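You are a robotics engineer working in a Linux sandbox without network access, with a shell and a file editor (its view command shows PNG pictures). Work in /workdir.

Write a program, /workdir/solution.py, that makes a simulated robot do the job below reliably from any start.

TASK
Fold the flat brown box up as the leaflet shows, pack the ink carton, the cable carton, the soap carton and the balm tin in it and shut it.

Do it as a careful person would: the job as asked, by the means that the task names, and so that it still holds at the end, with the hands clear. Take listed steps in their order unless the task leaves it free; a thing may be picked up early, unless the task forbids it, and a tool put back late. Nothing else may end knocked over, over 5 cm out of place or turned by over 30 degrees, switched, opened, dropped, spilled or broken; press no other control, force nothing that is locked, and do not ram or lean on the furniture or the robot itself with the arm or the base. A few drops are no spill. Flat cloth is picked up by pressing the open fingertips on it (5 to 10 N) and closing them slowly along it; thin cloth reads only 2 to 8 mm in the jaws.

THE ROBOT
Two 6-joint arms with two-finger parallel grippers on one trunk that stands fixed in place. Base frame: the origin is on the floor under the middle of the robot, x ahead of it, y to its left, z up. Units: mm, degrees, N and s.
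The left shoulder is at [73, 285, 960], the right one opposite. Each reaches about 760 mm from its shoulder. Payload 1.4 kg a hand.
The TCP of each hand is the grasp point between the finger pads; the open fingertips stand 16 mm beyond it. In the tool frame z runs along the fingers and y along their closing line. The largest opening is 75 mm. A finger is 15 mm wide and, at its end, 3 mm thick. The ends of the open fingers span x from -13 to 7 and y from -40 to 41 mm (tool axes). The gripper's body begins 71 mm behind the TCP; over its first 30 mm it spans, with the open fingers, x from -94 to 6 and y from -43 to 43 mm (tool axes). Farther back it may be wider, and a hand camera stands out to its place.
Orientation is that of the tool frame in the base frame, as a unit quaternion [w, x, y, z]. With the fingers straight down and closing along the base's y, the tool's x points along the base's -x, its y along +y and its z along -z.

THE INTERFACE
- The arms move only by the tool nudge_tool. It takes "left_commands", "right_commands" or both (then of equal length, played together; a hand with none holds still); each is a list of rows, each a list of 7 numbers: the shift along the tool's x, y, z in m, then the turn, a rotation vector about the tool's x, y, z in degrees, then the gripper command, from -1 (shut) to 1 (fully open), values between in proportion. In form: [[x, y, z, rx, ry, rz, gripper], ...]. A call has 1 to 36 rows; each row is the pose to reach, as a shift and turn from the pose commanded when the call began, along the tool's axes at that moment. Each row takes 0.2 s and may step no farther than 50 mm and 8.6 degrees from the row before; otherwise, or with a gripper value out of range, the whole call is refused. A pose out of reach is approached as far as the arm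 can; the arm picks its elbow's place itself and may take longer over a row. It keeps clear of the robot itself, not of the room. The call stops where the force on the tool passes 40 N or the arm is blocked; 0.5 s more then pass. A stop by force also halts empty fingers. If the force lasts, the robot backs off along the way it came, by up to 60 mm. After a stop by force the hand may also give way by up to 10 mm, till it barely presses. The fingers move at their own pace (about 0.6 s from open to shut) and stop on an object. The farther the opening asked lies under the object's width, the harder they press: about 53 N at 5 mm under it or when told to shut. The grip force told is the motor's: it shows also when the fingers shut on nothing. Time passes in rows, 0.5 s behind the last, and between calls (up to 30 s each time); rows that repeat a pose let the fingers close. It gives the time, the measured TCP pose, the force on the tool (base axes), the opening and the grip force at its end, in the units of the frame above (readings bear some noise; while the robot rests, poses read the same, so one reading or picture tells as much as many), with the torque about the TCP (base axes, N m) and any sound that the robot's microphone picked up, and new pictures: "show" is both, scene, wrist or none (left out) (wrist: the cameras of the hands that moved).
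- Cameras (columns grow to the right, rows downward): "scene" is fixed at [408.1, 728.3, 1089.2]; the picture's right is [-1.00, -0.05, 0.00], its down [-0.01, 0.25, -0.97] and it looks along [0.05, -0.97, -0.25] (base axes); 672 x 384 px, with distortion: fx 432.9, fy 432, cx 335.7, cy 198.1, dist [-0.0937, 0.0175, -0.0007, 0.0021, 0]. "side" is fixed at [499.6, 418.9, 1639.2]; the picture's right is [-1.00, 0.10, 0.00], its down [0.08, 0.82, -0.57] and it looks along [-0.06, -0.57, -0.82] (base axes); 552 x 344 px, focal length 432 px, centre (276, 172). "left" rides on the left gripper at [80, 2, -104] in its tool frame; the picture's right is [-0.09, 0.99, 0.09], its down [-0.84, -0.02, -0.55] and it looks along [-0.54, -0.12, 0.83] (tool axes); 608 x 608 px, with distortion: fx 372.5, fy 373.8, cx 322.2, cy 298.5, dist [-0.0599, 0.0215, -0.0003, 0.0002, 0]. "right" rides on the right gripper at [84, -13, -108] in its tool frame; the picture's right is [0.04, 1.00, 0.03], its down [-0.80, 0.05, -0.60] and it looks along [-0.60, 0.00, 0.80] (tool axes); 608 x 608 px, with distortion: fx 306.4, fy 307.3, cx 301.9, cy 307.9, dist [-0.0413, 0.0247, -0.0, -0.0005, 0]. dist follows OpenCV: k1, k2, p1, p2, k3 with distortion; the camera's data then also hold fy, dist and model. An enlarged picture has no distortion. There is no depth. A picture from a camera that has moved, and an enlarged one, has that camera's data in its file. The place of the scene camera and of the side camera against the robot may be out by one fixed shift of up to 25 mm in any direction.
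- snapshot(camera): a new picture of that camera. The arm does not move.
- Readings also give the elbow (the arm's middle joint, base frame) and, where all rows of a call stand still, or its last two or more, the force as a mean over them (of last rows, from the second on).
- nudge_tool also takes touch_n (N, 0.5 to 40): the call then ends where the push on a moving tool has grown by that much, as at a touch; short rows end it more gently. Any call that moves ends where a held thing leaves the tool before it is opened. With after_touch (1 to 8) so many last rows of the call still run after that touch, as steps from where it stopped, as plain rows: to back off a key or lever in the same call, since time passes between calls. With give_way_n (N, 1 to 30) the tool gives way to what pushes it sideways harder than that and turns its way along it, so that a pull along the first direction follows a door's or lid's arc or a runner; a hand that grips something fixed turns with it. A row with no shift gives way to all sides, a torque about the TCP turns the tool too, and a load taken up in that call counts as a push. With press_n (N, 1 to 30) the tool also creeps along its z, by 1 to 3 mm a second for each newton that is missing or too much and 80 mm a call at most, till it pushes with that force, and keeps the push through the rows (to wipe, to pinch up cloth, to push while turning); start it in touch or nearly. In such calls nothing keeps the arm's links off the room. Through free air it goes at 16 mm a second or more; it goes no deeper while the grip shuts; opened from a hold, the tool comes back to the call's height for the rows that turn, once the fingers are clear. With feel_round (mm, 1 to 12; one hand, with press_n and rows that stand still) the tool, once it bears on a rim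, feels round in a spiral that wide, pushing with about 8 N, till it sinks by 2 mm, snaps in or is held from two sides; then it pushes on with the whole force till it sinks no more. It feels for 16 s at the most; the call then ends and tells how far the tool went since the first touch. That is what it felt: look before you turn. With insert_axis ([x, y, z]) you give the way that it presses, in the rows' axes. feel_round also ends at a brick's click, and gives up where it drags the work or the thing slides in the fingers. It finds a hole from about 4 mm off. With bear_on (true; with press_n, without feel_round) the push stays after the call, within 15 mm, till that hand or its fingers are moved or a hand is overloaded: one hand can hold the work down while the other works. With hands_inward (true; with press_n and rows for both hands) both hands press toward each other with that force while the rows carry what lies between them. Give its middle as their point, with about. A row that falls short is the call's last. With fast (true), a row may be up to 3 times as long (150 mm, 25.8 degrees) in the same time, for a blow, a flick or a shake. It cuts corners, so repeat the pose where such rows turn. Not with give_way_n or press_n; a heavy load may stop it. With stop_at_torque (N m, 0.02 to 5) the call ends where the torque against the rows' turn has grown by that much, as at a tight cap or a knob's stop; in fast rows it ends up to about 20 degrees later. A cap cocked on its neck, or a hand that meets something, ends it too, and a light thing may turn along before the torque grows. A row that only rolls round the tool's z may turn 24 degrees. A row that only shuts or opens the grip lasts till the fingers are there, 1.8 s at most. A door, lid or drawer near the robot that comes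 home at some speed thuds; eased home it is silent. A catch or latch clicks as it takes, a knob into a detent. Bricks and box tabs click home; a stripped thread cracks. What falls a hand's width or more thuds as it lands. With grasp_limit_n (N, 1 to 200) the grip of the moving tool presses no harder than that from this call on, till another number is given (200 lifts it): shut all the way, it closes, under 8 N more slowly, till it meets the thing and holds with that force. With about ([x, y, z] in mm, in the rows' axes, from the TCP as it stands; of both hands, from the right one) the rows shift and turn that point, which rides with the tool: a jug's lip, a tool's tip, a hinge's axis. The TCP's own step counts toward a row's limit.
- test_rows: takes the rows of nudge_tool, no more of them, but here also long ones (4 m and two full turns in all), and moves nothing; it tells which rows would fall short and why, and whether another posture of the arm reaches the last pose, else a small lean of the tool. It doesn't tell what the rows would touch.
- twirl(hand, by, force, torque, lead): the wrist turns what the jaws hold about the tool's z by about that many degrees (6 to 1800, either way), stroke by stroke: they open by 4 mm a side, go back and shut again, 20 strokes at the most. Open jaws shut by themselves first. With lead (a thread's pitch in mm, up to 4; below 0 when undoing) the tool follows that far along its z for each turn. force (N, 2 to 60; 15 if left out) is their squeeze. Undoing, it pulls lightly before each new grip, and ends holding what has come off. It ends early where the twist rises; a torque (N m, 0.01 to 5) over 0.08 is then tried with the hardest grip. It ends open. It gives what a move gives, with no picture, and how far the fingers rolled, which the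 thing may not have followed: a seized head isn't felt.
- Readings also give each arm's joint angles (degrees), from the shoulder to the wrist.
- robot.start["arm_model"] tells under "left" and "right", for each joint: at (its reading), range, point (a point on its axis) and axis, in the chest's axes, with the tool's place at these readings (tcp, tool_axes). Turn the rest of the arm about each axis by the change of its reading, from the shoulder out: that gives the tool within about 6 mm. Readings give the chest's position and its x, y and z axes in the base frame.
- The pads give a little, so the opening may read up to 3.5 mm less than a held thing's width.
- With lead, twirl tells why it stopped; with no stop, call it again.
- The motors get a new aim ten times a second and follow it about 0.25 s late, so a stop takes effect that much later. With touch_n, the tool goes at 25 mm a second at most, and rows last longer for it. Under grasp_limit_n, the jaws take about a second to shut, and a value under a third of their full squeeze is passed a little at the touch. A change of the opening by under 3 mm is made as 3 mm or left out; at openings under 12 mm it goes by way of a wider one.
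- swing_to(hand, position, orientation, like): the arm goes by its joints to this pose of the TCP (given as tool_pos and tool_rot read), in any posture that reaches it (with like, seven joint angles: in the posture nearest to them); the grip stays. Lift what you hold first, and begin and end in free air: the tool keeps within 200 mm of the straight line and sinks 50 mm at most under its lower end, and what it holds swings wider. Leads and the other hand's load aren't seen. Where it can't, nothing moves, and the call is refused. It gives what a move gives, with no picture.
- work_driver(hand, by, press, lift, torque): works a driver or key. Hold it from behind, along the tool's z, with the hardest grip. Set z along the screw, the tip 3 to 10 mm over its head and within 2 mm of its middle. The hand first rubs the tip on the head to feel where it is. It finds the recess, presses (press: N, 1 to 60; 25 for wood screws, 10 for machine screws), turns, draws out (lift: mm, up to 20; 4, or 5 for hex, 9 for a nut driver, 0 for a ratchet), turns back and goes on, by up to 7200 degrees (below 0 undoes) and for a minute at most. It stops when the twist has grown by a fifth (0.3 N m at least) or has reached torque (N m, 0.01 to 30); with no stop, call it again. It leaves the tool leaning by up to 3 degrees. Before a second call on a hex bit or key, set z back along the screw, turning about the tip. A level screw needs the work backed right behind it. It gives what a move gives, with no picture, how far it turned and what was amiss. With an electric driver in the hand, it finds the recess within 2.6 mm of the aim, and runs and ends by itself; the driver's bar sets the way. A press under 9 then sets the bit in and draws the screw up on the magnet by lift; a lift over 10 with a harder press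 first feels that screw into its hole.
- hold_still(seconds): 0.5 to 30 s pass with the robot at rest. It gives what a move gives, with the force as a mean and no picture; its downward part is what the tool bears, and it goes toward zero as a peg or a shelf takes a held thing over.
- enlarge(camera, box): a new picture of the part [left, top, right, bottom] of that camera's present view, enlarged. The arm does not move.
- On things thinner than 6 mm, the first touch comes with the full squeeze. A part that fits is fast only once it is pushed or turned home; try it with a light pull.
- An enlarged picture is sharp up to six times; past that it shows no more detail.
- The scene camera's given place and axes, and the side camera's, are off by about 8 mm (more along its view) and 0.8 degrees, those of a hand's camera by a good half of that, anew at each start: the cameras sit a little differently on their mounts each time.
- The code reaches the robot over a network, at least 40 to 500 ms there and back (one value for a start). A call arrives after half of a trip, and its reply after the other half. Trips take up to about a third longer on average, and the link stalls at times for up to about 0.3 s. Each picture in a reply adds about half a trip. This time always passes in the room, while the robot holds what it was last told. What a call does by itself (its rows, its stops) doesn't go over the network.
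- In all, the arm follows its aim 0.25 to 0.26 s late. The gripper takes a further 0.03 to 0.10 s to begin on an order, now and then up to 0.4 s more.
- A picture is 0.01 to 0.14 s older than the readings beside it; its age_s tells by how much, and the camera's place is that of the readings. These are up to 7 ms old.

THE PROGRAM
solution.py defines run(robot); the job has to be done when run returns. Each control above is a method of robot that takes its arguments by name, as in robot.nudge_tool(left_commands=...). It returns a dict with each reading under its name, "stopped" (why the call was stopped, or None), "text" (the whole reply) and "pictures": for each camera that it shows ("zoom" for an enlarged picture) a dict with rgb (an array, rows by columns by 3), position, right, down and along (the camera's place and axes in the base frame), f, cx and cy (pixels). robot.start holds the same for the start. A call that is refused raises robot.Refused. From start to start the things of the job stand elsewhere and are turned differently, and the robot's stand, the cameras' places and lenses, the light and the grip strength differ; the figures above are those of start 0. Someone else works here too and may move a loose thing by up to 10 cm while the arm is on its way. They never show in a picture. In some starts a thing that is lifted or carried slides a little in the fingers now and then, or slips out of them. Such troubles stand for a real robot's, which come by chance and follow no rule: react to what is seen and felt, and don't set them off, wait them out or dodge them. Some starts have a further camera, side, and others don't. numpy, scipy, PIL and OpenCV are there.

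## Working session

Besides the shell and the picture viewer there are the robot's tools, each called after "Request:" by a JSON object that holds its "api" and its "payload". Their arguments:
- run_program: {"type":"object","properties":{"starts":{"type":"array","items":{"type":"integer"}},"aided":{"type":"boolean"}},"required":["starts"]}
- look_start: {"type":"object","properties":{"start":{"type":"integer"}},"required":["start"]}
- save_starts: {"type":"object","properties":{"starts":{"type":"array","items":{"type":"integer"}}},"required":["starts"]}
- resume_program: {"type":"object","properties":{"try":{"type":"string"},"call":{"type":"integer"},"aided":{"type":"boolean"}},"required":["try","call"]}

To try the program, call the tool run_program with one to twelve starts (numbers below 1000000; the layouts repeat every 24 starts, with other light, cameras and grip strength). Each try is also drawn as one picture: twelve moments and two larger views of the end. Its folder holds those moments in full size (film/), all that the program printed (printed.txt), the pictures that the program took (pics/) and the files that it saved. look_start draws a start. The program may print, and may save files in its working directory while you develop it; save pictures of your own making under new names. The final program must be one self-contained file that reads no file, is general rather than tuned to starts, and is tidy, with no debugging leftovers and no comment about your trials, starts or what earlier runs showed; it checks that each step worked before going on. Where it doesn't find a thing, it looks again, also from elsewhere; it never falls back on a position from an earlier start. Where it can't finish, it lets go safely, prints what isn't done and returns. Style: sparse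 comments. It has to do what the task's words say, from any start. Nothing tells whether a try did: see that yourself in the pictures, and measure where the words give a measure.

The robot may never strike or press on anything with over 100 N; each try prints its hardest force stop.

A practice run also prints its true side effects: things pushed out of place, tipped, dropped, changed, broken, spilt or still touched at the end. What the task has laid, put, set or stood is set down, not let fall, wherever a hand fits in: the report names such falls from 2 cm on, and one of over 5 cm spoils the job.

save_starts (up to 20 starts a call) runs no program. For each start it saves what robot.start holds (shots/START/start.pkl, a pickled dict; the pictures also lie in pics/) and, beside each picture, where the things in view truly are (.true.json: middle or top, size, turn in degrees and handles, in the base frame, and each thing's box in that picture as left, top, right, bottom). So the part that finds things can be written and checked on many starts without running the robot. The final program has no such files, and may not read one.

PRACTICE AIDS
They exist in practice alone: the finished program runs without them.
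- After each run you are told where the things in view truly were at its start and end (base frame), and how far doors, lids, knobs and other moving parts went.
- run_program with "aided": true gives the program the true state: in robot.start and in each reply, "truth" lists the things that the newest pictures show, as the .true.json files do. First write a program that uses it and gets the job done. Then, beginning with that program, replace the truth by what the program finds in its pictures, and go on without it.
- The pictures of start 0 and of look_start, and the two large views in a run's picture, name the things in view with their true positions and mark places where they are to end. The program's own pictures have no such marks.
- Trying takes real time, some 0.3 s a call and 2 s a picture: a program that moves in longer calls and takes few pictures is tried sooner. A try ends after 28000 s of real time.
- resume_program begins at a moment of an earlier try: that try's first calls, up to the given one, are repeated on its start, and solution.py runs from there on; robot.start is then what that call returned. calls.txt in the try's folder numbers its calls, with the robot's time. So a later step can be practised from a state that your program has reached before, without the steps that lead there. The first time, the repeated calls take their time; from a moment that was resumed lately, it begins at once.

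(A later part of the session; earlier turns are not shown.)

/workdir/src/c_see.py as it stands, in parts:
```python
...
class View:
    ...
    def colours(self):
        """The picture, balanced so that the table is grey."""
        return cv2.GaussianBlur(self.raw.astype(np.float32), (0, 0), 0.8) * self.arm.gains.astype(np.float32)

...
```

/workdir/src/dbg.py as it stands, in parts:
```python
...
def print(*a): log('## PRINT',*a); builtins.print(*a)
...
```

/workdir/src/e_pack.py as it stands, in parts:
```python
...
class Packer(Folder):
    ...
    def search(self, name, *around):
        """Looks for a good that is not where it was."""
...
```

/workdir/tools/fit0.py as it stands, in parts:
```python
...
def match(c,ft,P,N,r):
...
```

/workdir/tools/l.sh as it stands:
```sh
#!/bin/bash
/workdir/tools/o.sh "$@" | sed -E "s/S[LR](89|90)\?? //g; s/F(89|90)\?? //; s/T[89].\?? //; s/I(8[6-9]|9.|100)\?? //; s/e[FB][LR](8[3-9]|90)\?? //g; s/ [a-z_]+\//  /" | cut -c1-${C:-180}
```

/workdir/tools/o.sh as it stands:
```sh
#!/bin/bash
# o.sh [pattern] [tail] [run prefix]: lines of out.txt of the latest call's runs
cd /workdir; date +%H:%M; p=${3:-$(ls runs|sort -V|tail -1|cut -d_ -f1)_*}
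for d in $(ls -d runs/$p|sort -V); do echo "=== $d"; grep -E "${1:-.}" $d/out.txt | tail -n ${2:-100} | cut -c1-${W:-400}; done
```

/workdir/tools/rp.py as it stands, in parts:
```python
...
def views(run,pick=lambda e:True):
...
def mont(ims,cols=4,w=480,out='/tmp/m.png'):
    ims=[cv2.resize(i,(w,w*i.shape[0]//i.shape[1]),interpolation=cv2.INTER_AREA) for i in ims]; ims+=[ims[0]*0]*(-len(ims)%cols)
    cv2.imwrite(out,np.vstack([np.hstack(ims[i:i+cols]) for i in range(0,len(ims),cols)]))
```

```bash
cd /workdir && C=150 tools/l.sh '^## (>|EXC|MISS|PRINT|.* end )' 14
```

```text
13:30
===  058_start0
## MISS 211 Missed('the left hand cannot reach [480.  48. 814.]')
## > 273  roll_front stopped in row 4 (right hand): the held thing left the tool; the commanded pose is now the measured one
## MISS 308 Missed('the back wall does not stay up')
## MISS 322 Missed('the jaws did not get the card')
## > 469  hop stopped in row 21 (left hand): the force on the tool passed its limit at 40 N (the readings are from after the stop); the commande
## MISS 469 Missed('stopped in row 21 (left hand): the force on the tool passed its limit at 40 N (the readings are from after the stop); the commande
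## MISS 495 Missed('the jaws did not get the card')
## MISS 507 Missed('the jaws did not get the card')
## PRINT Stopped: the jaws did not get the card. Not done: shutting the lid.
## MISS 519 None
## 524 1120s end | 406,91,742,-91,0 SL86 SR86 F25 T56 I65 B36 L8?
===  058_start2
## MISS 137 Missed('the left hand cannot reach [484.  39. 822.]')
## > 285  hop stopped in row 21 (left hand): the force on the tool passed its limit at 48 N (the readings are from after the stop); the commande
## MISS 285 Missed('stopped in row 21 (left hand): the force on the tool passed its limit at 48 N (the readings are from after the stop); the commande
## MISS 311 Missed('the jaws did not get the card')
## MISS 335 Missed('the jaws did not get the card')
## PRINT Stopped: the jaws did not get the card. Not done: shutting the lid.
## MISS 359 None
## 364 885s end | 338,40,746,-102,0 SL84 SR86 F26 T56 I65 B38? L6?
===  058_start3
## > 32  carry stopped in row 10 (left hand): the held thing left the tool; the commanded pose is now the measured one
## > 51  carry stopped in row 6 (left hand): the held thing left the tool; the commanded pose is now the measured one
## > 83  carry stopped in row 8 (left hand): the held thing left the tool; the commanded pose is now the measured one
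## > 365  hop stopped in row 21 (left hand): the force on the tool passed its limit at 48 N (the readings are from after the stop); the commande
## MISS 365 Missed('stopped in row 21 (left hand): the force on the tool passed its limit at 48 N (the readings are from after the stop); the commande
## > 390  hop stopped in row 21 (left hand): the force on the tool passed its limit at 49 N (the readings are from after the stop); the commande
## MISS 390 Missed('stopped in row 21 (left hand): the force on the tool passed its limit at 49 N (the readings are from after the stop); the commande
## > 415  hop stopped in row 21 (left hand): the force on the tool passed its limit at 55 N (the readings are from after the stop); the commande
## MISS 415 Missed('stopped in row 21 (left hand): the force on the tool passed its limit at 55 N (the readings are from after the stop); the commande
## PRINT Stopped: the jaws did not get the card. Not done: shutting the lid.
## MISS 441 None
## 446 980s end | 341,22,740,-108,0 SL88 F52 T50 I64 B39? L8?
===  058_start5
## MISS 187 Missed('the right hand cannot reach [459. -76. 775.]')
## > 231  roll_front stopped in row 5 (right hand): the held thing left the tool; the commanded pose is now the measured one
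## > 232  roll_front stopped in row 1 (right hand): the held thing left the tool; the commanded pose is now the measured one
## 376 953s end | 371,-7,746,-89,0 F40? T55? I64 B87? L87? fl83 wL97 wR94
===  058_start8
## > 139  fold_ear stopped in row 6 (right hand): the held thing left the tool; the commanded pose is now the measured one
## MISS 180 Missed('the jaws did not get the card')
## > 224  roll_front stopped in row 4 (right hand): the held thing left the tool; the commanded pose is now the measured one
## > 332  hop stopped in row 21 (left hand): the force on the tool passed its limit at 49 N (the readings are from after the stop); the commande
## MISS 332 Missed('stopped in row 21 (left hand): the force on the tool passed its limit at 49 N (the readings are from after the stop); the commande
## > 357  hop stopped in row 21 (left hand): the force on the tool passed its limit at 46 N (the readings are from after the stop); the commande
## MISS 357 Missed('stopped in row 21 (left hand): the force on the tool passed its limit at 46 N (the readings are from after the stop); the commande
## MISS 383 Missed('the jaws did not get the card')
## PRINT Stopped: the box was not found again. Not done: shutting the lid.
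## MISS 396 None
## 400 899s end | 390,77,738,-93,0 SL77 SR88 eFL70 F32 T52 I49 B35? L7?
===  058_start10
## MISS 198 Missed('the right hand cannot reach [482. -53. 812.]')
## MISS 210 Missed('the right hand cannot reach [484. -40. 767.]')
## > 252  roll_front right hand OOR: row 18 (row 18: the arm would meet the other arm; short by 6.0 mm and 6.0 degrees)
## MISS 252 Missed('right hand out of reach')
## > 268  hop left hand OOR: row 8 (row 8: the arm would meet the other arm; short by 8.0 mm and 0.0 degrees)
## MISS 268 Missed('left hand out of reach')
## > 284  hop left hand OOR: row 8 (row 8: the arm would meet the other arm; short by 8.0 mm and 0.0 degrees)
## MISS 284 Missed('left hand out of reach')
## > 300  hop left hand OOR: row 8 (row 8: the arm would meet the other arm; short by 11.0 mm and 1.0 degrees)
## PRINT Stopped: left hand out of reach. Not done: folding the tray, raising the back wall, packing, shutting the lid.
## MISS 300 None
## 306 811s end | 483,5,741,-97,0 F52 T57 I58
```

```bash
cd /workdir; for s in 2 5; do grep -E 'roll_front' runs/058_start$s/out.txt | sed -E 's/S[LR][0-9]+\?? //g; s/eB[LR][0-9]+\?? //g; s/ [a-z_]+\/[a-z_]+//' | cut -c1-170; done; grep -A14 -E '^## [0-9]+ .*roll_front' runs/058_start2/out.txt | sed -E 's/S[LR][0-9]+\?? //g; s/eB[LR][0-9]+\?? //g; s/ [a-z_]+\// /' | cut -c1-170; grep -l click runs/*/out.txt
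```

```text
194 R 52,-141,64 d 1,-1,-2 f -1,1,-2 g50 | 442,-8,746,-98,0 eFL86 eFR87 F48 T53 I8
196 L -49,27,-3 d -4,-6,-6 f -1,-1,-17 g0 | 442,-8,746,-98,0 eFL86 eFR87 F48 T53 I8
197 R 50,-57,24 d 0,0,0 f 0,0,-2 g34 | 442,-8,746,-98,0 eFL92 eFR90 F90 T98 I52
198 R 50,-63,26 d 0,4,-1 f 0,0,2 g18 | 442,-8,746,-98,0 eFL91 eFR91 F90 T70 I104
199 R 51,-62,22 d 0,-1,-1 f 1,0,4 g14 | 442,-8,746,-98,0 eFL90 eFR90 F90 T70 I105
200 R 50,-62,22 d 0,1,1 f 0,0,-1 g10 | 442,-8,746,-98,0 eFL90 eFR90 F90 T70 I107
201 L -51,-61,64 d -1,0,-1 f 0,0,1 g0 | 442,-8,746,-98,0 eFL90 eFR90 F90 T70 I108
202 L -52,-64,51 d -2,-3,-2 f 0,0,-20 g0 R 50,-62,22 d 0,1,2 f 0,0,-2 g10 | 442,-8,746,-98,0 eFL90 eFR90 F90 T70 I107
203 L -54,-67,46 d -4,-6,-7 f -2,0,-25 g0 R 50,-62,22 d 0,1,2 f 0,0,-1 g10 | 442,-8,746,-98,0 eFL90 eFR90 F90 T70 I108
204 R 50,-62,76 d 0,-2,0 f 0,0,1 g50 | 442,-8,746,-98,0 eFL90 eFR90 F90 T71 I107
205 L -50,-63,78 d 0,-2,0 f -1,0,1 g0 | 442,-8,746,-98,0 eFL90 eFR90 F90 T70 I107
## 209 563s roll_front(right) | 442,-8,746,-98,0 eFL90 eFR90 F90 T70 I107
226 R 51,-141,65 d 1,-1,-1 f -1,2,-4 g49 | 414,-8,746,-102,0 eFL88 eFR88 F49 T54 I9
228 L -49,27,-3 d -4,-6,-6 f -1,0,-18 g0 | 414,-8,746,-102,0 eFL88 eFR88 F49 T54 I9
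229 R 50,-56,24 d 0,2,0 f -1,-1,-4 g33 | 414,-8,746,-102,0 eFL90 eFR90 F90 T98 I53
230 R 51,-60,26 d 1,7,0 f 0,-1,3 g18 | 414,-8,746,-102,0 eFL92 eFR92 F91 T72 I99
231 R 50,-59,25 d 0,2,2 f -2,0,-9 g15 | 414,-8,746,-102,0 eFL90 eFR90 F89 T74 I96
## > 231 stopped in row 5 (right hand): the held thing left the tool; the commanded pose is now the measured one
232 L -47,31,3 d -2,-2,0 f 0,0,-25 g0 R 50,-59,25 d 0,2,2 f -2,0,-9 g13 | 414,-8,746,-102,0 eFL90 eFR90 F90 T72 I100
## > 232 stopped in row 1 (right hand): the held thing left the tool; the commanded pose is now the measured one
233 L -49,28,-3 d -4,-5,-6 f 0,0,-20 g0 R 50,-59,25 d 0,2,1 f 0,0,0 g13 | 414,-8,746,-102,0 eFL90 eFR90 F90 T72 I100
234 R 50,-60,25 d 0,4,3 f -1,0,-7 g12 | 414,-8,746,-102,0 eFL90 eFR90 F90 T71 I102
235 L -51,-62,62 d -1,-1,-3 f -1,0,2 g0 | 414,-8,746,-102,0 eFL90 eFR90 F90 T70 I103
236 L -51,-64,50 d -1,-3,-3 f 0,0,-19 g0 R 50,-60,24 d 0,3,4 f -2,0,-9 g12 | 414,-8,746,-102,0 eFL90 eFR90 F90 T71 I102
237 L -54,-67,44 d -4,-6,-9 f -2,0,-27 g0 R 50,-60,23 d 0,3,4 f -2,0,-8 g12 | 414,-7,746,-102,0 eFL90 eFR90 F90 T71 I103
238 R 51,-60,76 d 1,0,0 f -1,0,-2 g50 | 414,-7,746,-102,0 eFL90 eFR90 F89 T72 I101
239 L -50,-62,76 d 0,-1,-2 f -1,0,1 g0 | 414,-7,746,-102,0 eFL90 eFR90 F89 T72 I101
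## 245 625s roll_front(right) | 414,-7,746,-102,0 eFL90 eFR90 F89 T72 I101
## 209 563s roll_front(right) | 442,-8,746,-98,0 eFL90 eFR90 F90 T70 I107
210 hop L -55,-63,30 d 0,0,0 f -1,0,2 g44 | 442,-8,746,-98,0 eFL90 eFR90 F90 T70 I107
211 grip L -55,-62,28 d 0,1,-2 f -2,-1,4 g9 | 442,-8,746,-98,0 eFL90 eFR90 F90 T70 I110
212 hold L -56,-64,30 d -1,0,0 f 0,0,1 g9 | 356,-5,746,-89,0 eFL90 eFR90 F90 T70 I110
213 hop R 171,178,55 d 1,0,-2 f 2,0,2 g0 | 356,-4,746,-89,0 eFL90 eFR90 F90 T70 I110
214 raise_lid L -56,-73,30 d -1,-3,0 f 7,5,-11 g9 | 351,-4,759,-89,12 eFL90 eFR90 F90 T70 I110
215 raise_lid R 102,188,19 d 2,1,-1 f 1,0,0 g0 | 354,-1,759,-87,12 eFL90 eFR90 F90 T70 I110
216 raise_lid L -58,-66,28 d -3,-3,-2 f 0,0,-5 g9 R 101,188,19 d 1,-2,0 f 0,0,2 g0 | 358,-1,747,-87,1 eFL90 eFR90 F90 T71 I109 L7 wR8
217 raise_lid R 102,121,104 d 2,-6,-2 f 0,-1,1 g0 | 356,-2,747,-88,1 eFL90 eFR90 F90 T72 I109 L8 wR6
218 raise_lid R 87,41,113 d 2,0,-2 f 0,-2,-1 g0 | 352,-4,747,-91,1 eFL90 F90 T71 I109 L21
219 raise_lid R 168,153,87 d -2,-2,0 f 1,1,1 g0 | 351,-4,746,-91,0 eFL90 eFR90 F90 T71 I109 B43
## 219 597s raise_lid(right) | 351,-4,746,-91,0 eFL90 eFR90 F90 T71 I109 B43 L21?
220 let_go L -58,-66,27 d -3,-3,-3 f 2,1,-1 g39 | 343,-4,746,-88,0 eFL89 eFR89 F86 T66 I76 B42
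221 hop L -205,-65,74 d 0,-2,-1 f -1,0,2 g39 | 343,72,746,-104,0 eFL86 eFR87 F52 T54 I63 B40
222 rise L -205,-64,154 d 0,-1,1 f 0,0,-1 g39 R 168,153,152 d -2,-2,-1 f 1,1,1 g0 | 343,72,746,-104,0 eFL86 eFR87 F52 T54 I63 L7
runs/036_start19/out.txt
runs/038_start19/out.txt
runs/052_start0/out.txt
runs/052_start2/out.txt
runs/052_start3/out.txt
runs/052_start5/out.txt
```

```bash
cd /workdir && for s in 052_start0 052_start2 052_start3 052_start5 038_start19; do echo $s; grep -B4 -A1 -m1 click runs/$s/out.txt | sed -E 's/S[LR][0-9]+\?? //g; s/e[FB][LR][0-9]+\?? //g; s/ [a-z_]+\// /' | cut -c1-130; done;  for s in 0 3 8; do grep -E 'roll_front' runs/058_start$s/out.txt | grep -E ' R .* g([0-9]|1[0-9]) ' | sed -E 's/S[LR][0-9]+\?? //g; s/e[FB][LR][0-9]+\?? //g; s/ [a-z_]+\/[a-z_]+//' | cut -c1-130; done; sed -n '/def roll_front/,/def handle/p' old/src_ctx6/d_fold.py
```

```text
052_start0
269 rise L -192,-3,154 d -2,-3,-6 f -2,2,10 g0 R 11,-62,160 d 1,0,0 f 0,0,4 g0 | 425,-5,742,-94,0 F52 T53 I63
270 travel L -185,-85,157 d -1,-1,-4 f 1,0,1 g0 R 195,-55,159 d 0,0,-1 f -1,0,0 g0 | 425,-5,742,-94,0 F52 T53 I63
## 272 620s locate(front,top,inner) | 425,-5,742,-94,0 F52 T53 I63
## box 426,-10,740,-94 err [ 1.4 -0.4  0.   0.7] sup 0.73 T41/53 I79/63
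## MISS 272 Missed("the front wall's tabs did not click home")
273 retreat L -186,-84,156 d -1,1,0 f 0,0,1 g0 R 196,-54,160 d 0,2,1 f 1,0,1 g0 | 425,-5,742,-94,0 F52 T53 I63
052_start2
186 rise L -192,-4,150 d -2,-4,-3 f 0,1,5 g0 R 12,-61,153 d 2,1,0 f 0,0,-1 g0 | 430,-10,746,-93,0 F52 T56 I57
187 travel L -186,-84,150 d -1,-2,-3 f 0,0,1 g0 R 194,-58,151 d 0,0,-2 f 2,-1,2 g0 | 430,-10,746,-93,0 F52 T56 I57
## 189 496s locate(front,top,inner) | 430,-10,746,-93,0 F52 T56 I57
## box 419,-15,747,-93 err [1.4 0.6 0.  0. ] sup 0.73 T37/56 I80/57
## MISS 189 Missed("the front wall's tabs did not click home")
190 retreat L -185,-84,149 d -1,-2,-1 f -1,0,1 g0 R 196,-58,151 d 0,0,0 f 2,0,2 g0 | 430,-10,746,-93,0 F52 T56 I57
052_start3
341 insist L 3,77,37 d 0,2,-2 f 0,0,1 g0 R 1,-30,89 d 5,0,-3 f 0,-1,1 g40 | 325,23,740,-90,0 F90 T78 I101 B8 L57
342 insist L 2,74,36 d -1,0,-4 f -2,0,4 g0 R 1,-30,89 d 5,0,-3 f 1,-1,2 g40 | 325,23,740,-90,0 F90 T78 I101 B8 L57
343 shut R 3,-40,72 d 7,-6,-6 f 1,0,1 g40 | 325,23,740,-90,0 F90 T78 I101 B8 L57
344 shut R -2,-39,65 d 3,-3,-3 f -1,1,-4 g40 | 332,28,740,-93,0 F90 T80 I99 B8 L57
## > 344 shut heard: click, click
345 shut L 2,74,35 d -2,0,-4 f -3,0,5 g0 R 1,-46,72 d 5,-2,-5 f 1,0,3 g50 | 333,28,740,-93,0 F90 T80 I99 B8 L57
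052_start5
215 rise L -191,-3,152 d -1,-3,-3 f 0,1,4 g0 R 12,-61,155 d 2,1,0 f 0,0,-2 g0 | 403,-4,746,-97,0 F51 T56 I56
216 travel L -181,-95,153 d -2,-2,-3 f 2,1,0 g0 R 198,-45,153 d 0,0,-2 f 0,0,0 g0 | 403,-4,746,-97,0 F51 T56 I56
## 218 542s locate(front,top,inner) | 403,-4,746,-97,0 F51 T56 I56
## box 398,-8,745,-97 err [ 1.2 -0.8  0.   0.2] sup 0.79 T31/56 I85/56
## MISS 218 Missed("the front wall's tabs did not click home")
219 retreat L -180,-95,152 d 0,-1,0 f 2,1,-1 g0 R 200,-44,154 d 0,1,1 f -3,0,-2 g0 | 403,-4,746,-97,0 F51 T56 I56
038_start19
112 roll_front R 53,-141,64 d 3,-1,-2 f 2,-4,9 g50 | 398,27,742,-88,0 F48 T54 I13
113 roll_front R 51,-56,24 d 1,2,1 f -1,-1,-6 g34 | 398,27,742,-88,0 F90 T98 I52
114 roll_front R 52,-61,26 d 2,6,0 f -1,-1,-1 g18 | 398,27,742,-88,0 F90 T70 I103
115 roll_front R 52,-62,19 d 2,0,0 f 1,-1,4 g11 | 398,27,742,-88,0 F90 T80 I99
## > 115 roll_front heard: click, click
116 roll_front R 51,-55,77 d 1,0,0 f -1,0,-2 g60 | 398,27,742,-88,0 F90 T80 I99
272 R 52,-63,26 d 2,4,0 f 0,0,2 g17 | 439,2,742,-100,0 F90 T69 I105
273 R 51,-62,23 d 1,-1,-1 f -6,2,-30 g13 | 439,2,742,-100,0 F90 T70 I109
274 L -48,30,-2 d -3,-3,-5 f 0,0,-22 g0 R 50,-61,23 d 0,0,-1 f 0,0,1 g13 | 439,2,742,-100,0 F90 T70 I109
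275 R 50,-61,22 d 0,2,1 f 0,0,0 g10 | 439,2,742,-100,0 F90 T70 I107
277 L -51,-62,50 d -1,-1,-3 f -1,0,-17 g0 R 50,-61,21 d 0,2,2 f 0,0,0 g10 | 440,2,742,-100,0 F90 T70 I107
278 L -52,-62,46 d -2,-1,-7 f -1,0,-27 g0 R 50,-61,21 d 0,3,2 f 0,-1,1 g10 | 440,2,742,-100,0 F90 T70 I107
276 R 52,-59,27 d 1,8,0 f -1,-2,-1 g19 | 414,-6,740,-99,0 F91 T74 I94
277 R 50,-58,25 d 0,3,2 f -1,0,-4 g14 | 414,-6,740,-99,0 F89 T75 I96
278 R 50,-59,25 d 0,4,3 f -1,0,-8 g11 | 414,-6,740,-99,0 F90 T70 I104
280 L -52,-63,51 d -2,-2,-2 f 0,0,-20 g0 R 51,-60,24 d 0,3,4 f -1,0,-8 g11 | 414,-6,740,-99,0 F90 T70 I105
281 L -55,-64,46 d -5,-3,-7 f -1,0,-27 g0 R 51,-60,24 d 0,3,4 f -1,0,-8 g11 | 414,-6,740,-99,0 F90 T70 I105
223 R 52,-59,25 d 1,8,-2 f 0,-1,4 g18 | 411,-15,738,-101,0 F90 T70 I103
224 R 51,-57,24 d 1,4,1 f -4,1,-15 g15 | 411,-15,738,-101,0 F89 T75 I96
225 L -48,31,0 d -3,-2,-3 f 0,0,-24 g0 R 50,-60,24 d 0,1,0 f 0,0,1 g14 | 411,-15,738,-101,0 F90 T70 I109
226 R 48,-59,23 d -2,5,2 f 0,-1,-1 g10 | 411,-15,738,-101,0 F90 T70 I109
228 L -51,-63,50 d -1,-2,-3 f -1,1,-16 g0 R 48,-59,22 d -2,4,2 f 0,-1,-1 g10 | 410,-15,738,-101,0 F90 T70 I109
229 L -53,-66,45 d -3,-5,-8 f -3,1,-23 g0 R 48,-60,22 d -3,4,2 f 0,-1,-1 g10 | 410,-15,738,-101,0 F90 T70 I109
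    def roll_front(self, arm):
        s = arm.side

        def pose(y, z, pitch, gap, forward, down):
            return self.box.at((54 * s, y, z), turn(X * pitch) @ hand(s, 90, 20), gap, (0, forward, -down), (4, s * gap / 2, 0))

        self.hop({arm: pose(-163, 55, 22, 50, 0, 0)}, 115)
        self.pin(self.other(arm), 45, 33, hand(-s, 70, 22), 26)
        self.move({arm: [pose(-109, 48, 38, 50, 2.5, 1), pose(-78, 40, 42, 50, 3.5, 3), pose(-69, 40, 35, 46, 3.5, 5),
                         pose(-68, 40, 15, 43, 3, 6), pose(-68, 40, 0, 41, 3, 6), pose(-70, 34, -7, 39, 2, 5),
                         pose(-75, 27, -15, 35, 0, 2)]}, 60)
        self.move({arm: pose(-75, 27, -15, 16, 0, 0)}, 10, rest=3, grasp_limit_n=45)
        self.move({arm: [pose(-68, 22, 0, 12, 0, 0), pose(-68, 18, 0, 12, 0, 0)]}, 40)
        self.move({arm: [pose(-85, 22, 0, 60, 0, 0), pose(-85, 75, 0, 60, 0, 0)]}, grasp_limit_n=200)
        self.hop({self.other(arm): self.aside(self.other(arm))})
        top = self.box.at((10 * s, -62, 52), hand(s, 90, 5))
        self.move({arm: [top.but(20 * Z), top.but(8 * Z)]})
        self.move({arm: [top, top.but(push=-14 * Z), top, top.but(20 * Z)]}, 40)
        self.box = self.box.folded(front=90, top=90, inner=90)
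        self.locate("front", "top", "inner")
        if self.box["front"] < 80:
            raise Missed("the front wall's tabs did not click home")

    @staticmethod
    def handle(box, arm, gap=0.0, z=30):
```

```bash
cd /workdir && for s in 052_start0 052_start2 052_start5 052_start3; do echo $s; grep -E 'roll_front|click,' runs/$s/out.txt | grep -E ' R .* g([0-9]|1[0-9]) |click' | sed -E 's/S[LR][0-9]+\?? //g; s/e[FB][LR][0-9]+\?? //g; s/ [a-z_]+\/[a-z_]+//; s/\| [-0-9,]+//' | tail -7 | cut -c1-110; done; ls runs/058_start2/pics | sed -n '60,75p' | tr '\n' ' '; python - <<'E'
import sys; sys.path.insert(0,'tools')
from rp import *
ims=[]
for run,n in (('058_start2',(207,209)),('038_start19',(122,128))):
  for e,j,v in views(run,lambda e:n[0]<=e['n']<=n[1]):
    im=np.clip(v.colours()*1.3,0,255).astype('u1')[:,:,::-1]; ims.append(im)
print(len(ims)); mont(ims[:2],2,600)
E
```

```text
052_start0
268 R 11,-62,72 d 1,0,0 f 0,0,1 g0  F52 T53 I63
283 R 54,-65,24 d 3,2,-2 f -1,0,0 g17  F90 T69 I109
284 L -52,26,-6 d -7,-7,-9 f -1,1,-15 g0 R 52,-65,25 d 2,2,-1 f 0,0,1 g17  F90 T69 I109
285 R 53,-62,19 d 2,0,-1 f 0,0,3 g10  F90 T76 I103
288 R 8,-61,59 d -2,1,-1 f 0,0,0 g0  F90 T76 I103
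289 R 11,-63,72 d 1,-1,0 f 0,0,0 g0  F90 T82 I98
## > 289 heard: click, click
052_start2
179 R 50,-61,27 d 0,6,1 f 0,-1,2 g18  F91 T72 I97
180 R 50,-61,23 d 0,1,4 f -2,1,-10 g12  F89 T71 I104
181 L -50,25,-4 d -5,-8,-7 f -1,0,-19 g0 R 50,-61,20 d 0,1,1 f 0,0,0 g13  F89 T71 I104
184 R 10,-61,60 d 0,1,0 f 0,0,0 g0  F52 T55 I57
185 R 13,-61,72 d 3,1,0 f 0,0,0 g0  F52 T56 I57
052_start5
213 R 9,-62,59 d -1,0,-1 f 0,0,-1 g0  F52 T56 I56
214 R 11,-61,72 d 1,1,0 f 0,0,-1 g0  F51 T56 I56
229 R 51,-60,25 d 1,7,-2 f 0,-1,1 g17  F90 T69 I106
230 R 51,-59,19 d 1,3,-1 f 0,0,-1 g13  F90 T80 I99
233 R 11,-62,59 d 1,0,-1 f 0,0,5 g0  F90 T80 I99
234 R 13,-63,72 d 3,-1,0 f 0,0,-1 g0  F90 T80 I99
## > 234 heard: click, click
052_start3
221 R 50,-60,27 d -1,7,1 f 0,-1,1 g18  F91 T72 I98
222 R 49,-61,22 d -1,1,2 f -1,0,-4 g12  F90 T70 I108
223 L -49,28,-3 d -4,-5,-6 f -1,0,-18 g0 R 50,-61,18 d 0,1,-1 f 1,-1,4 g12  F90 T70 I108
226 R 9,-61,59 d -1,1,-1 f 0,0,-3 g0  F90 T70 I108
227 R 11,-61,71 d 1,1,-1 f 0,0,-2 g0  F90 T70 I108
## > 344 heard: click, click
068_left.png 069_right.json 069_right.png 071_left.json 071_left.png 072_right.json 072_right.png 075_left.json 075_left.png 076_right.json 076_right.png 079_left.json 079_left.png 080_right.json 080_right.png 082_left.json 2
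```

View /tmp/m.png

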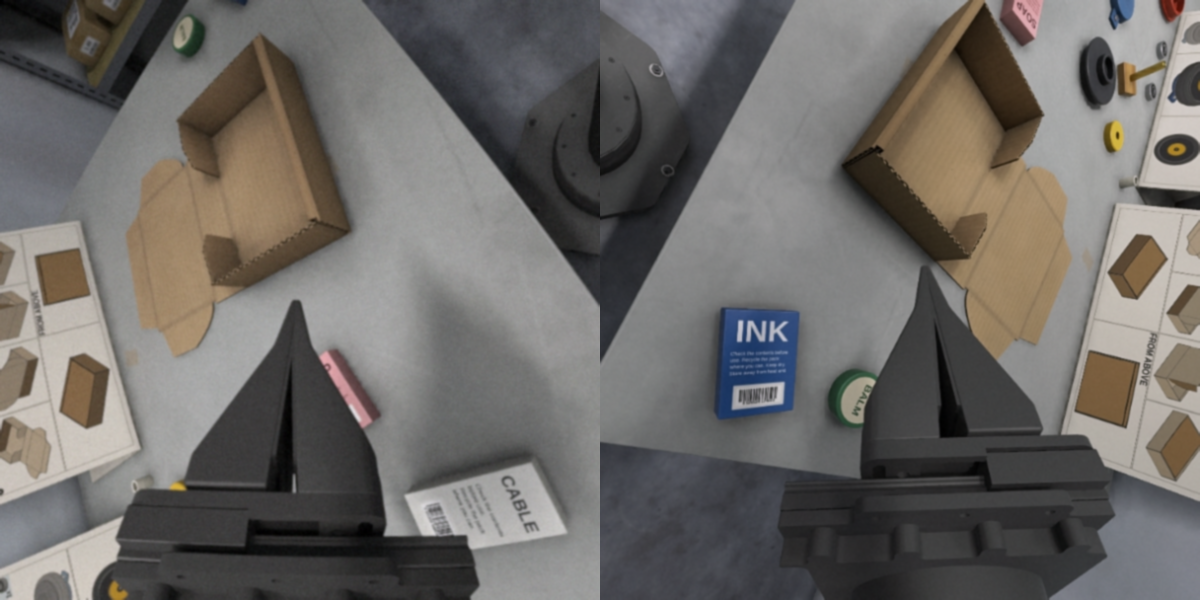

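```bash
cd /workdir && cat > tools/drift.py <<'E'
"""lines of out.txt at which the box moved"""
import sys,re,glob
for d in sorted(glob.glob('/workdir/runs/'+sys.argv[1])):
    print('==',d[-11:]); last=None; o=[]
    for l in open(d+'/out.txt'):
        m=re.match(r'(\d+) (\S+) .*\| (-?\d+),(-?\d+),\d+,(-?\d+),(\d+)',l)
        if m:
            v=[int(x) for x in m.groups()[2:]]
            if v[3]>5: continue
            if last and not re.search('drag|hold|twist_w',m[2]) and max(abs(v[0]-last[0]),abs(v[1]-last[1]),2*abs(v[2]-last[2]))>=int(sys.argv[2]): o.append(f"{m[1]} {m[2]} {v[0]-last[0]:+},{v[1]-last[1]:+},{v[2]-last[2]:+}")
            last=v
            if len(sys.argv)>3 and sys.argv[3] in m[2]: break
    print('; '.join(o))
E
python tools/drift.py '058*' 7 raise_lid; grep -E '^(1[0-9][0-9]) ' runs/058_start2/out.txt | sed -n '14,50p' | grep -v look_from | sed -E 's/eF[LR][0-9]+\?? //g; s/ [a-z_]+\// /' | cut -c1-130
```

```text
== /058_start0
223 fold_ear/twist_ear +5,-3,-4; 224 fold_ear/twist_ear -5,+4,+4; 241 fold_ear/twist_ear +4,+2,+4; 252 attempt/tip_forward +24,+14,-12
== 058_start10
210 fold_ear/twist_ear +5,+3,+5; 222 fold_ear/twist_ear +14,+1,+11; 223 fold_ear/twist_ear -16,-9,-9; 233 attempt/tip_forward +29,+17,-18; 255 retreat/retreat +16,-4,+4; 272 retreat/rise +11,-18,+1
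== /058_start2
149 fold_ear/twist_ear +5,-4,-5; 150 fold_ear/twist_ear -4,+4,+4; 178 attempt/tip_forward +13,+9,-7
== /058_start3
256 attempt/tip_forward +15,+9,-9
== /058_start5
199 fold_ear/twist_ear +9,+3,+6; 200 fold_ear/twist_ear -10,-7,-6; 210 attempt/tip_forward +15,+9,-8
== /058_start8
203 attempt/tip_forward +12,+9,-7
117 pin L -26,-1,0 d -1,-1,-3 f -1,1,-13 g0 | 434,-22,746,-89,0 SL87 SR87 eFR-35 eBL-31 eBR-35
118 hop R 113,-70,35 d 0,0,-1 f 0,0,3 g75 | 434,-22,746,-89,0 SL87 SR87 eFR-35 eBL-31 eBR-35
119 fold_ear R 83,-84,30 d 2,1,0 f 0,0,0 g9 | 434,-22,746,-89,0 SL87 SR95 eBL-31 eBR-35
120 grip R 81,-81,30 d 0,3,0 f 0,0,-1 g2 | 434,-22,746,-90,0 SL87 SR91 eBL-31 eBR-35
121 twist_ear R 86,-40,30 d -1,-1,0 f 0,0,-1 g3 | 434,-22,746,-90,0 SL87 SR89 eBL-31 eBR-35
122 twist_ear R 86,-40,30 d -1,-1,0 f 0,0,-1 g3 | 434,-22,746,-90,0 SL87 SR89 eBL-31 eBR-35
123 twist_ear R 71,-63,30 d 1,1,0 f 0,0,-2 g2 | 434,-22,746,-90,0 SL87 SR90 eBL-31 eBR-35
124 twist_ear R 71,-63,70 d 0,0,0 f 0,0,-2 g25 | 434,-22,746,-90,0 SL87 SR88 eBL-31 eBR-35
125 hop R 189,-1,90 d -1,-1,0 f 0,0,1 g0 | 434,-22,746,-90,0 SL87 SR88 eBL-31 eBR-35
130 hop R 42,-29,11 d 0,-1,-1 f 1,0,1 g0 | 434,-20,746,-90,0 SL87 SR88 eBL-31 eBR-35
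131 pin R 47,-33,-1 d 5,-5,-4 f 2,0,-11 g0 | 434,-20,746,-90,0 SL87 SR88 eBL-31 eBR-35
132 hop L -114,70,36 d -1,1,0 f 0,0,3 g75 | 434,-20,746,-90,0 SL87 SR88 eBL-31
133 fold_ear L -85,85,30 d -3,1,0 f 1,0,2 g8 | 434,-20,746,-90,0 SL92 SR88 eBL22
134 grip L -83,84,31 d -1,0,1 f 0,0,-1 g2 | 434,-20,746,-90,0 SL90 SR88 eBL35
135 twist_ear L -82,47,31 d 0,6,1 f 0,-1,4 g2 | 434,-20,746,-90,0 SL90 SR88 eBL144 eBR-35
136 twist_ear L -72,65,31 d -1,2,1 f 0,0,-1 g2 | 434,-20,746,-90,0 SL90 SR88 eBL90
137 twist_ear L -73,63,70 d -2,0,0 f 1,0,2 g25 | 434,-20,746,-90,0 SL87 SR88 eBL79 eBR-35
138 retreat L -74,61,70 d -1,-2,0 f 0,0,1 g25 R 43,-32,1 d -3,1,2 f 1,0,-1 g0 | 434,-20,746,-90,0 SL87 SR88 eBL79 eBR-35
139 retreat L -75,60,70 d -3,-3,0 f 1,0,1 g46 R 43,-32,1 d -3,1,2 f 1,0,0 g0 | 434,-20,746,-90,0 SL87 SR88 eBL79 eBR-35
140 retreat L -78,61,115 d 0,-2,1 f 0,0,-3 g46 R 65,-45,37 d -1,-3,-2 f 3,0,5 g0 | 434,-20,746,-90,0 SL87 SR88 eBL79 eBR-35
141 rise R 65,-42,153 d -1,0,0 f 1,0,1 g0 | 434,-20,746,-90,0 SL87 SR88 eBL79
145 hop R 42,-29,11 d 0,-1,-1 f 3,0,5 g0 | 434,-20,746,-90,0 SL87 SR88 eBL79 eBR-35
146 pin R 46,-33,-1 d 4,-5,-4 f 3,0,-9 g0 | 434,-20,746,-90,0 SL87 SR88 eBL79 eBR-35
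147 hop L -53,59,30 d -1,0,0 f -1,0,2 g46 | 434,-20,746,-90,0 SL87 SR88 eBL79 eBR-35
148 grip L -53,61,28 d -1,3,-2 f -1,-1,2 g2 | 434,-20,746,-90,0 SL86 SR88 eBL96 eBR-35
149 twist_ear L -67,40,28 d 13,17,-2 f -3,-2,1 g3 | 439,-24,746,-95,0 SL85 SR88 eBL145 eBR-35
150 twist_ear L -50,68,29 d 3,4,-1 f 0,-1,0 g2 | 435,-20,746,-91,0 SL85 SR88 eBL89
151 twist_ear L -53,62,69 d -1,-2,-1 f 0,0,0 g24 | 434,-20,746,-91,0 SL85 SR88 eBL86 eBR-35
152 hop L -190,1,89 d 0,1,-1 f 0,0,0 g0 | 434,-20,746,-91,0 SL85 SR88 eBL86 eBR-35
157 hop L -43,-29,11 d -1,-1,-1 f -1,0,3 g0 | 433,-22,746,-91,0 SL85 SR88 eBL86 eBR-35
158 pin L -45,-34,1 d -3,-6,-2 f -2,0,-11 g0 | 433,-22,746,-91,0 SL85 SR88 eBL86 eBR-35
159 hop R 113,69,35 d 0,0,-1 f 0,0,3 g75 | 433,-22,746,-91,0 SL85 SR88 eBL86 eBR-35
```

```bash
cd /workdir && for s in 0 2 3 5 8 10; do echo -n "s$s: "; grep -E '^[0-9]+ fold_ear/twist_ear' runs/058_start$s/out.txt | grep -E ' [LR] -?[0-9]+,[0-9]+,' | python -c "
import sys,re
for l in sys.stdin:
    a=l.split()[2]; m=re.search('eB'+a+r'(\d+)',l); print(a+(m[1] if m else '?'),end=' ')
print()"; grep -E 'raise_lid|lay_out' runs/058_start$s/out.txt | grep -E '^##' | head -2 | cut -c1-130; done; grep -E '^(29[0-9]|30[0-4]) ' runs/058_start0/out.txt | sed -E 's/eF[LR][0-9]+\?? //g; s/ [a-z_]+\// /' | cut -c1-150 | head -8
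```

```text
s0: L146 L91 L83 L144 L89 L85 R139 R90 R79 R148 R89 R86 
## 143 259s lay_out() | 414,-12,742,-88,0 
## 296 705s raise_lid(right) | 361,1,742,-91,0 SL89 SR89? eFL90 eFR90 eBL85 eBR86 F90 T71 I110 B44 L24?
s2: L144 L90 L79 L145 L89 L86 R143 R90 R81 R152 R90 R89 
## 69 127s lay_out() | 432,-19,746,-90,0 
## 219 597s raise_lid(right) | 351,-4,746,-91,0 SL89 SR89? eFL90 eFR90 eBL86 eBR89 F90 T71 I109 B43 L21?
s3: L142 L89 L81 L148 L89 L87 R140 R90 R79 R152 R90 R88 
## 155 273s lay_out() | 394,-16,740,-89,0 
## 297 709s raise_lid(right) | 334,-4,740,-91,0 SL89 SR89? eFL90 eFR90 eBL87 eBR88 F90 T70 I110 B43 L22?
s5: L141 L90 L80 L149 L89 L88 R143 R90 R82 R150 R148 R90 R88 
## 98 179s lay_out() | 403,-14,746,-93,0 
## 255 658s raise_lid(right) | 347,-6,746,-90,0 SL88 SR89? eFL90 eFR90 eBL88 eBR88 F90 T71 I109 B44 L25?
s8: L139 L90 L79 L150 L90 L88 R138 R90 R79 R152 R90 R88 
## 90 159s lay_out() | 403,-26,738,-92,0 
## 247 626s raise_lid(right) | 349,-5,738,-90,0 SL88 SR88? eFL90 eFR90 eBL88 eBR88 F90 T71 I110 B43 L24?
s10: L140 L90 L80 L150 L89 L88 R147 R90 R84 R142 R140 R88 R84 
## 114 221s lay_out() | 415,24,741,-93,0 
290 hop R 171,179,55 d 1,0,-2 f 1,0,2 g0 | 363,3,743,-89,0 SL89 eBL84 eBR86 F90 T70 I110
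291 raise_lid L -57,-74,29 d -2,-4,-1 f 3,2,-6 g8 | 357,4,756,-89,12 SL89 eBL84 eBR86 F90 T70 I110
292 raise_lid R 102,188,19 d 2,1,-1 f -1,0,-1 g0 | 360,7,756,-88,12 SL89 eBL84 eBR86 F90 T70 I110
293 raise_lid L -57,-64,27 d -2,-1,-3 f -1,0,-3 g9 R 101,187,19 d 1,-2,1 f 0,0,2 g0 | 366,5,743,-87,1 SL89 eBL84 eBR86 F90 T71 I109 L8 wR8
294 raise_lid R 102,122,104 d 2,-4,-2 f -1,-1,0 g0 | 365,4,744,-88,1 SL89 eBL88 eBR88 F90 T71 I109 L8 wR6
295 raise_lid R 88,42,111 d 3,1,-4 f -1,-3,-1 g0 | 361,1,743,-91,1 SL89 SR89 eBR90 F90 T71 I109 L24
296 raise_lid R 169,153,85 d -1,-1,-1 f 1,0,1 g0 | 361,1,742,-91,0 SL89 eBL85 eBR86 F90 T71 I110 B44
297 let_go L -56,-64,28 d -1,-1,-2 f 0,0,1 g39 | 353,2,742,-89,0 SL89 eBL85 eBR86 F86 T66 I75 B42
```

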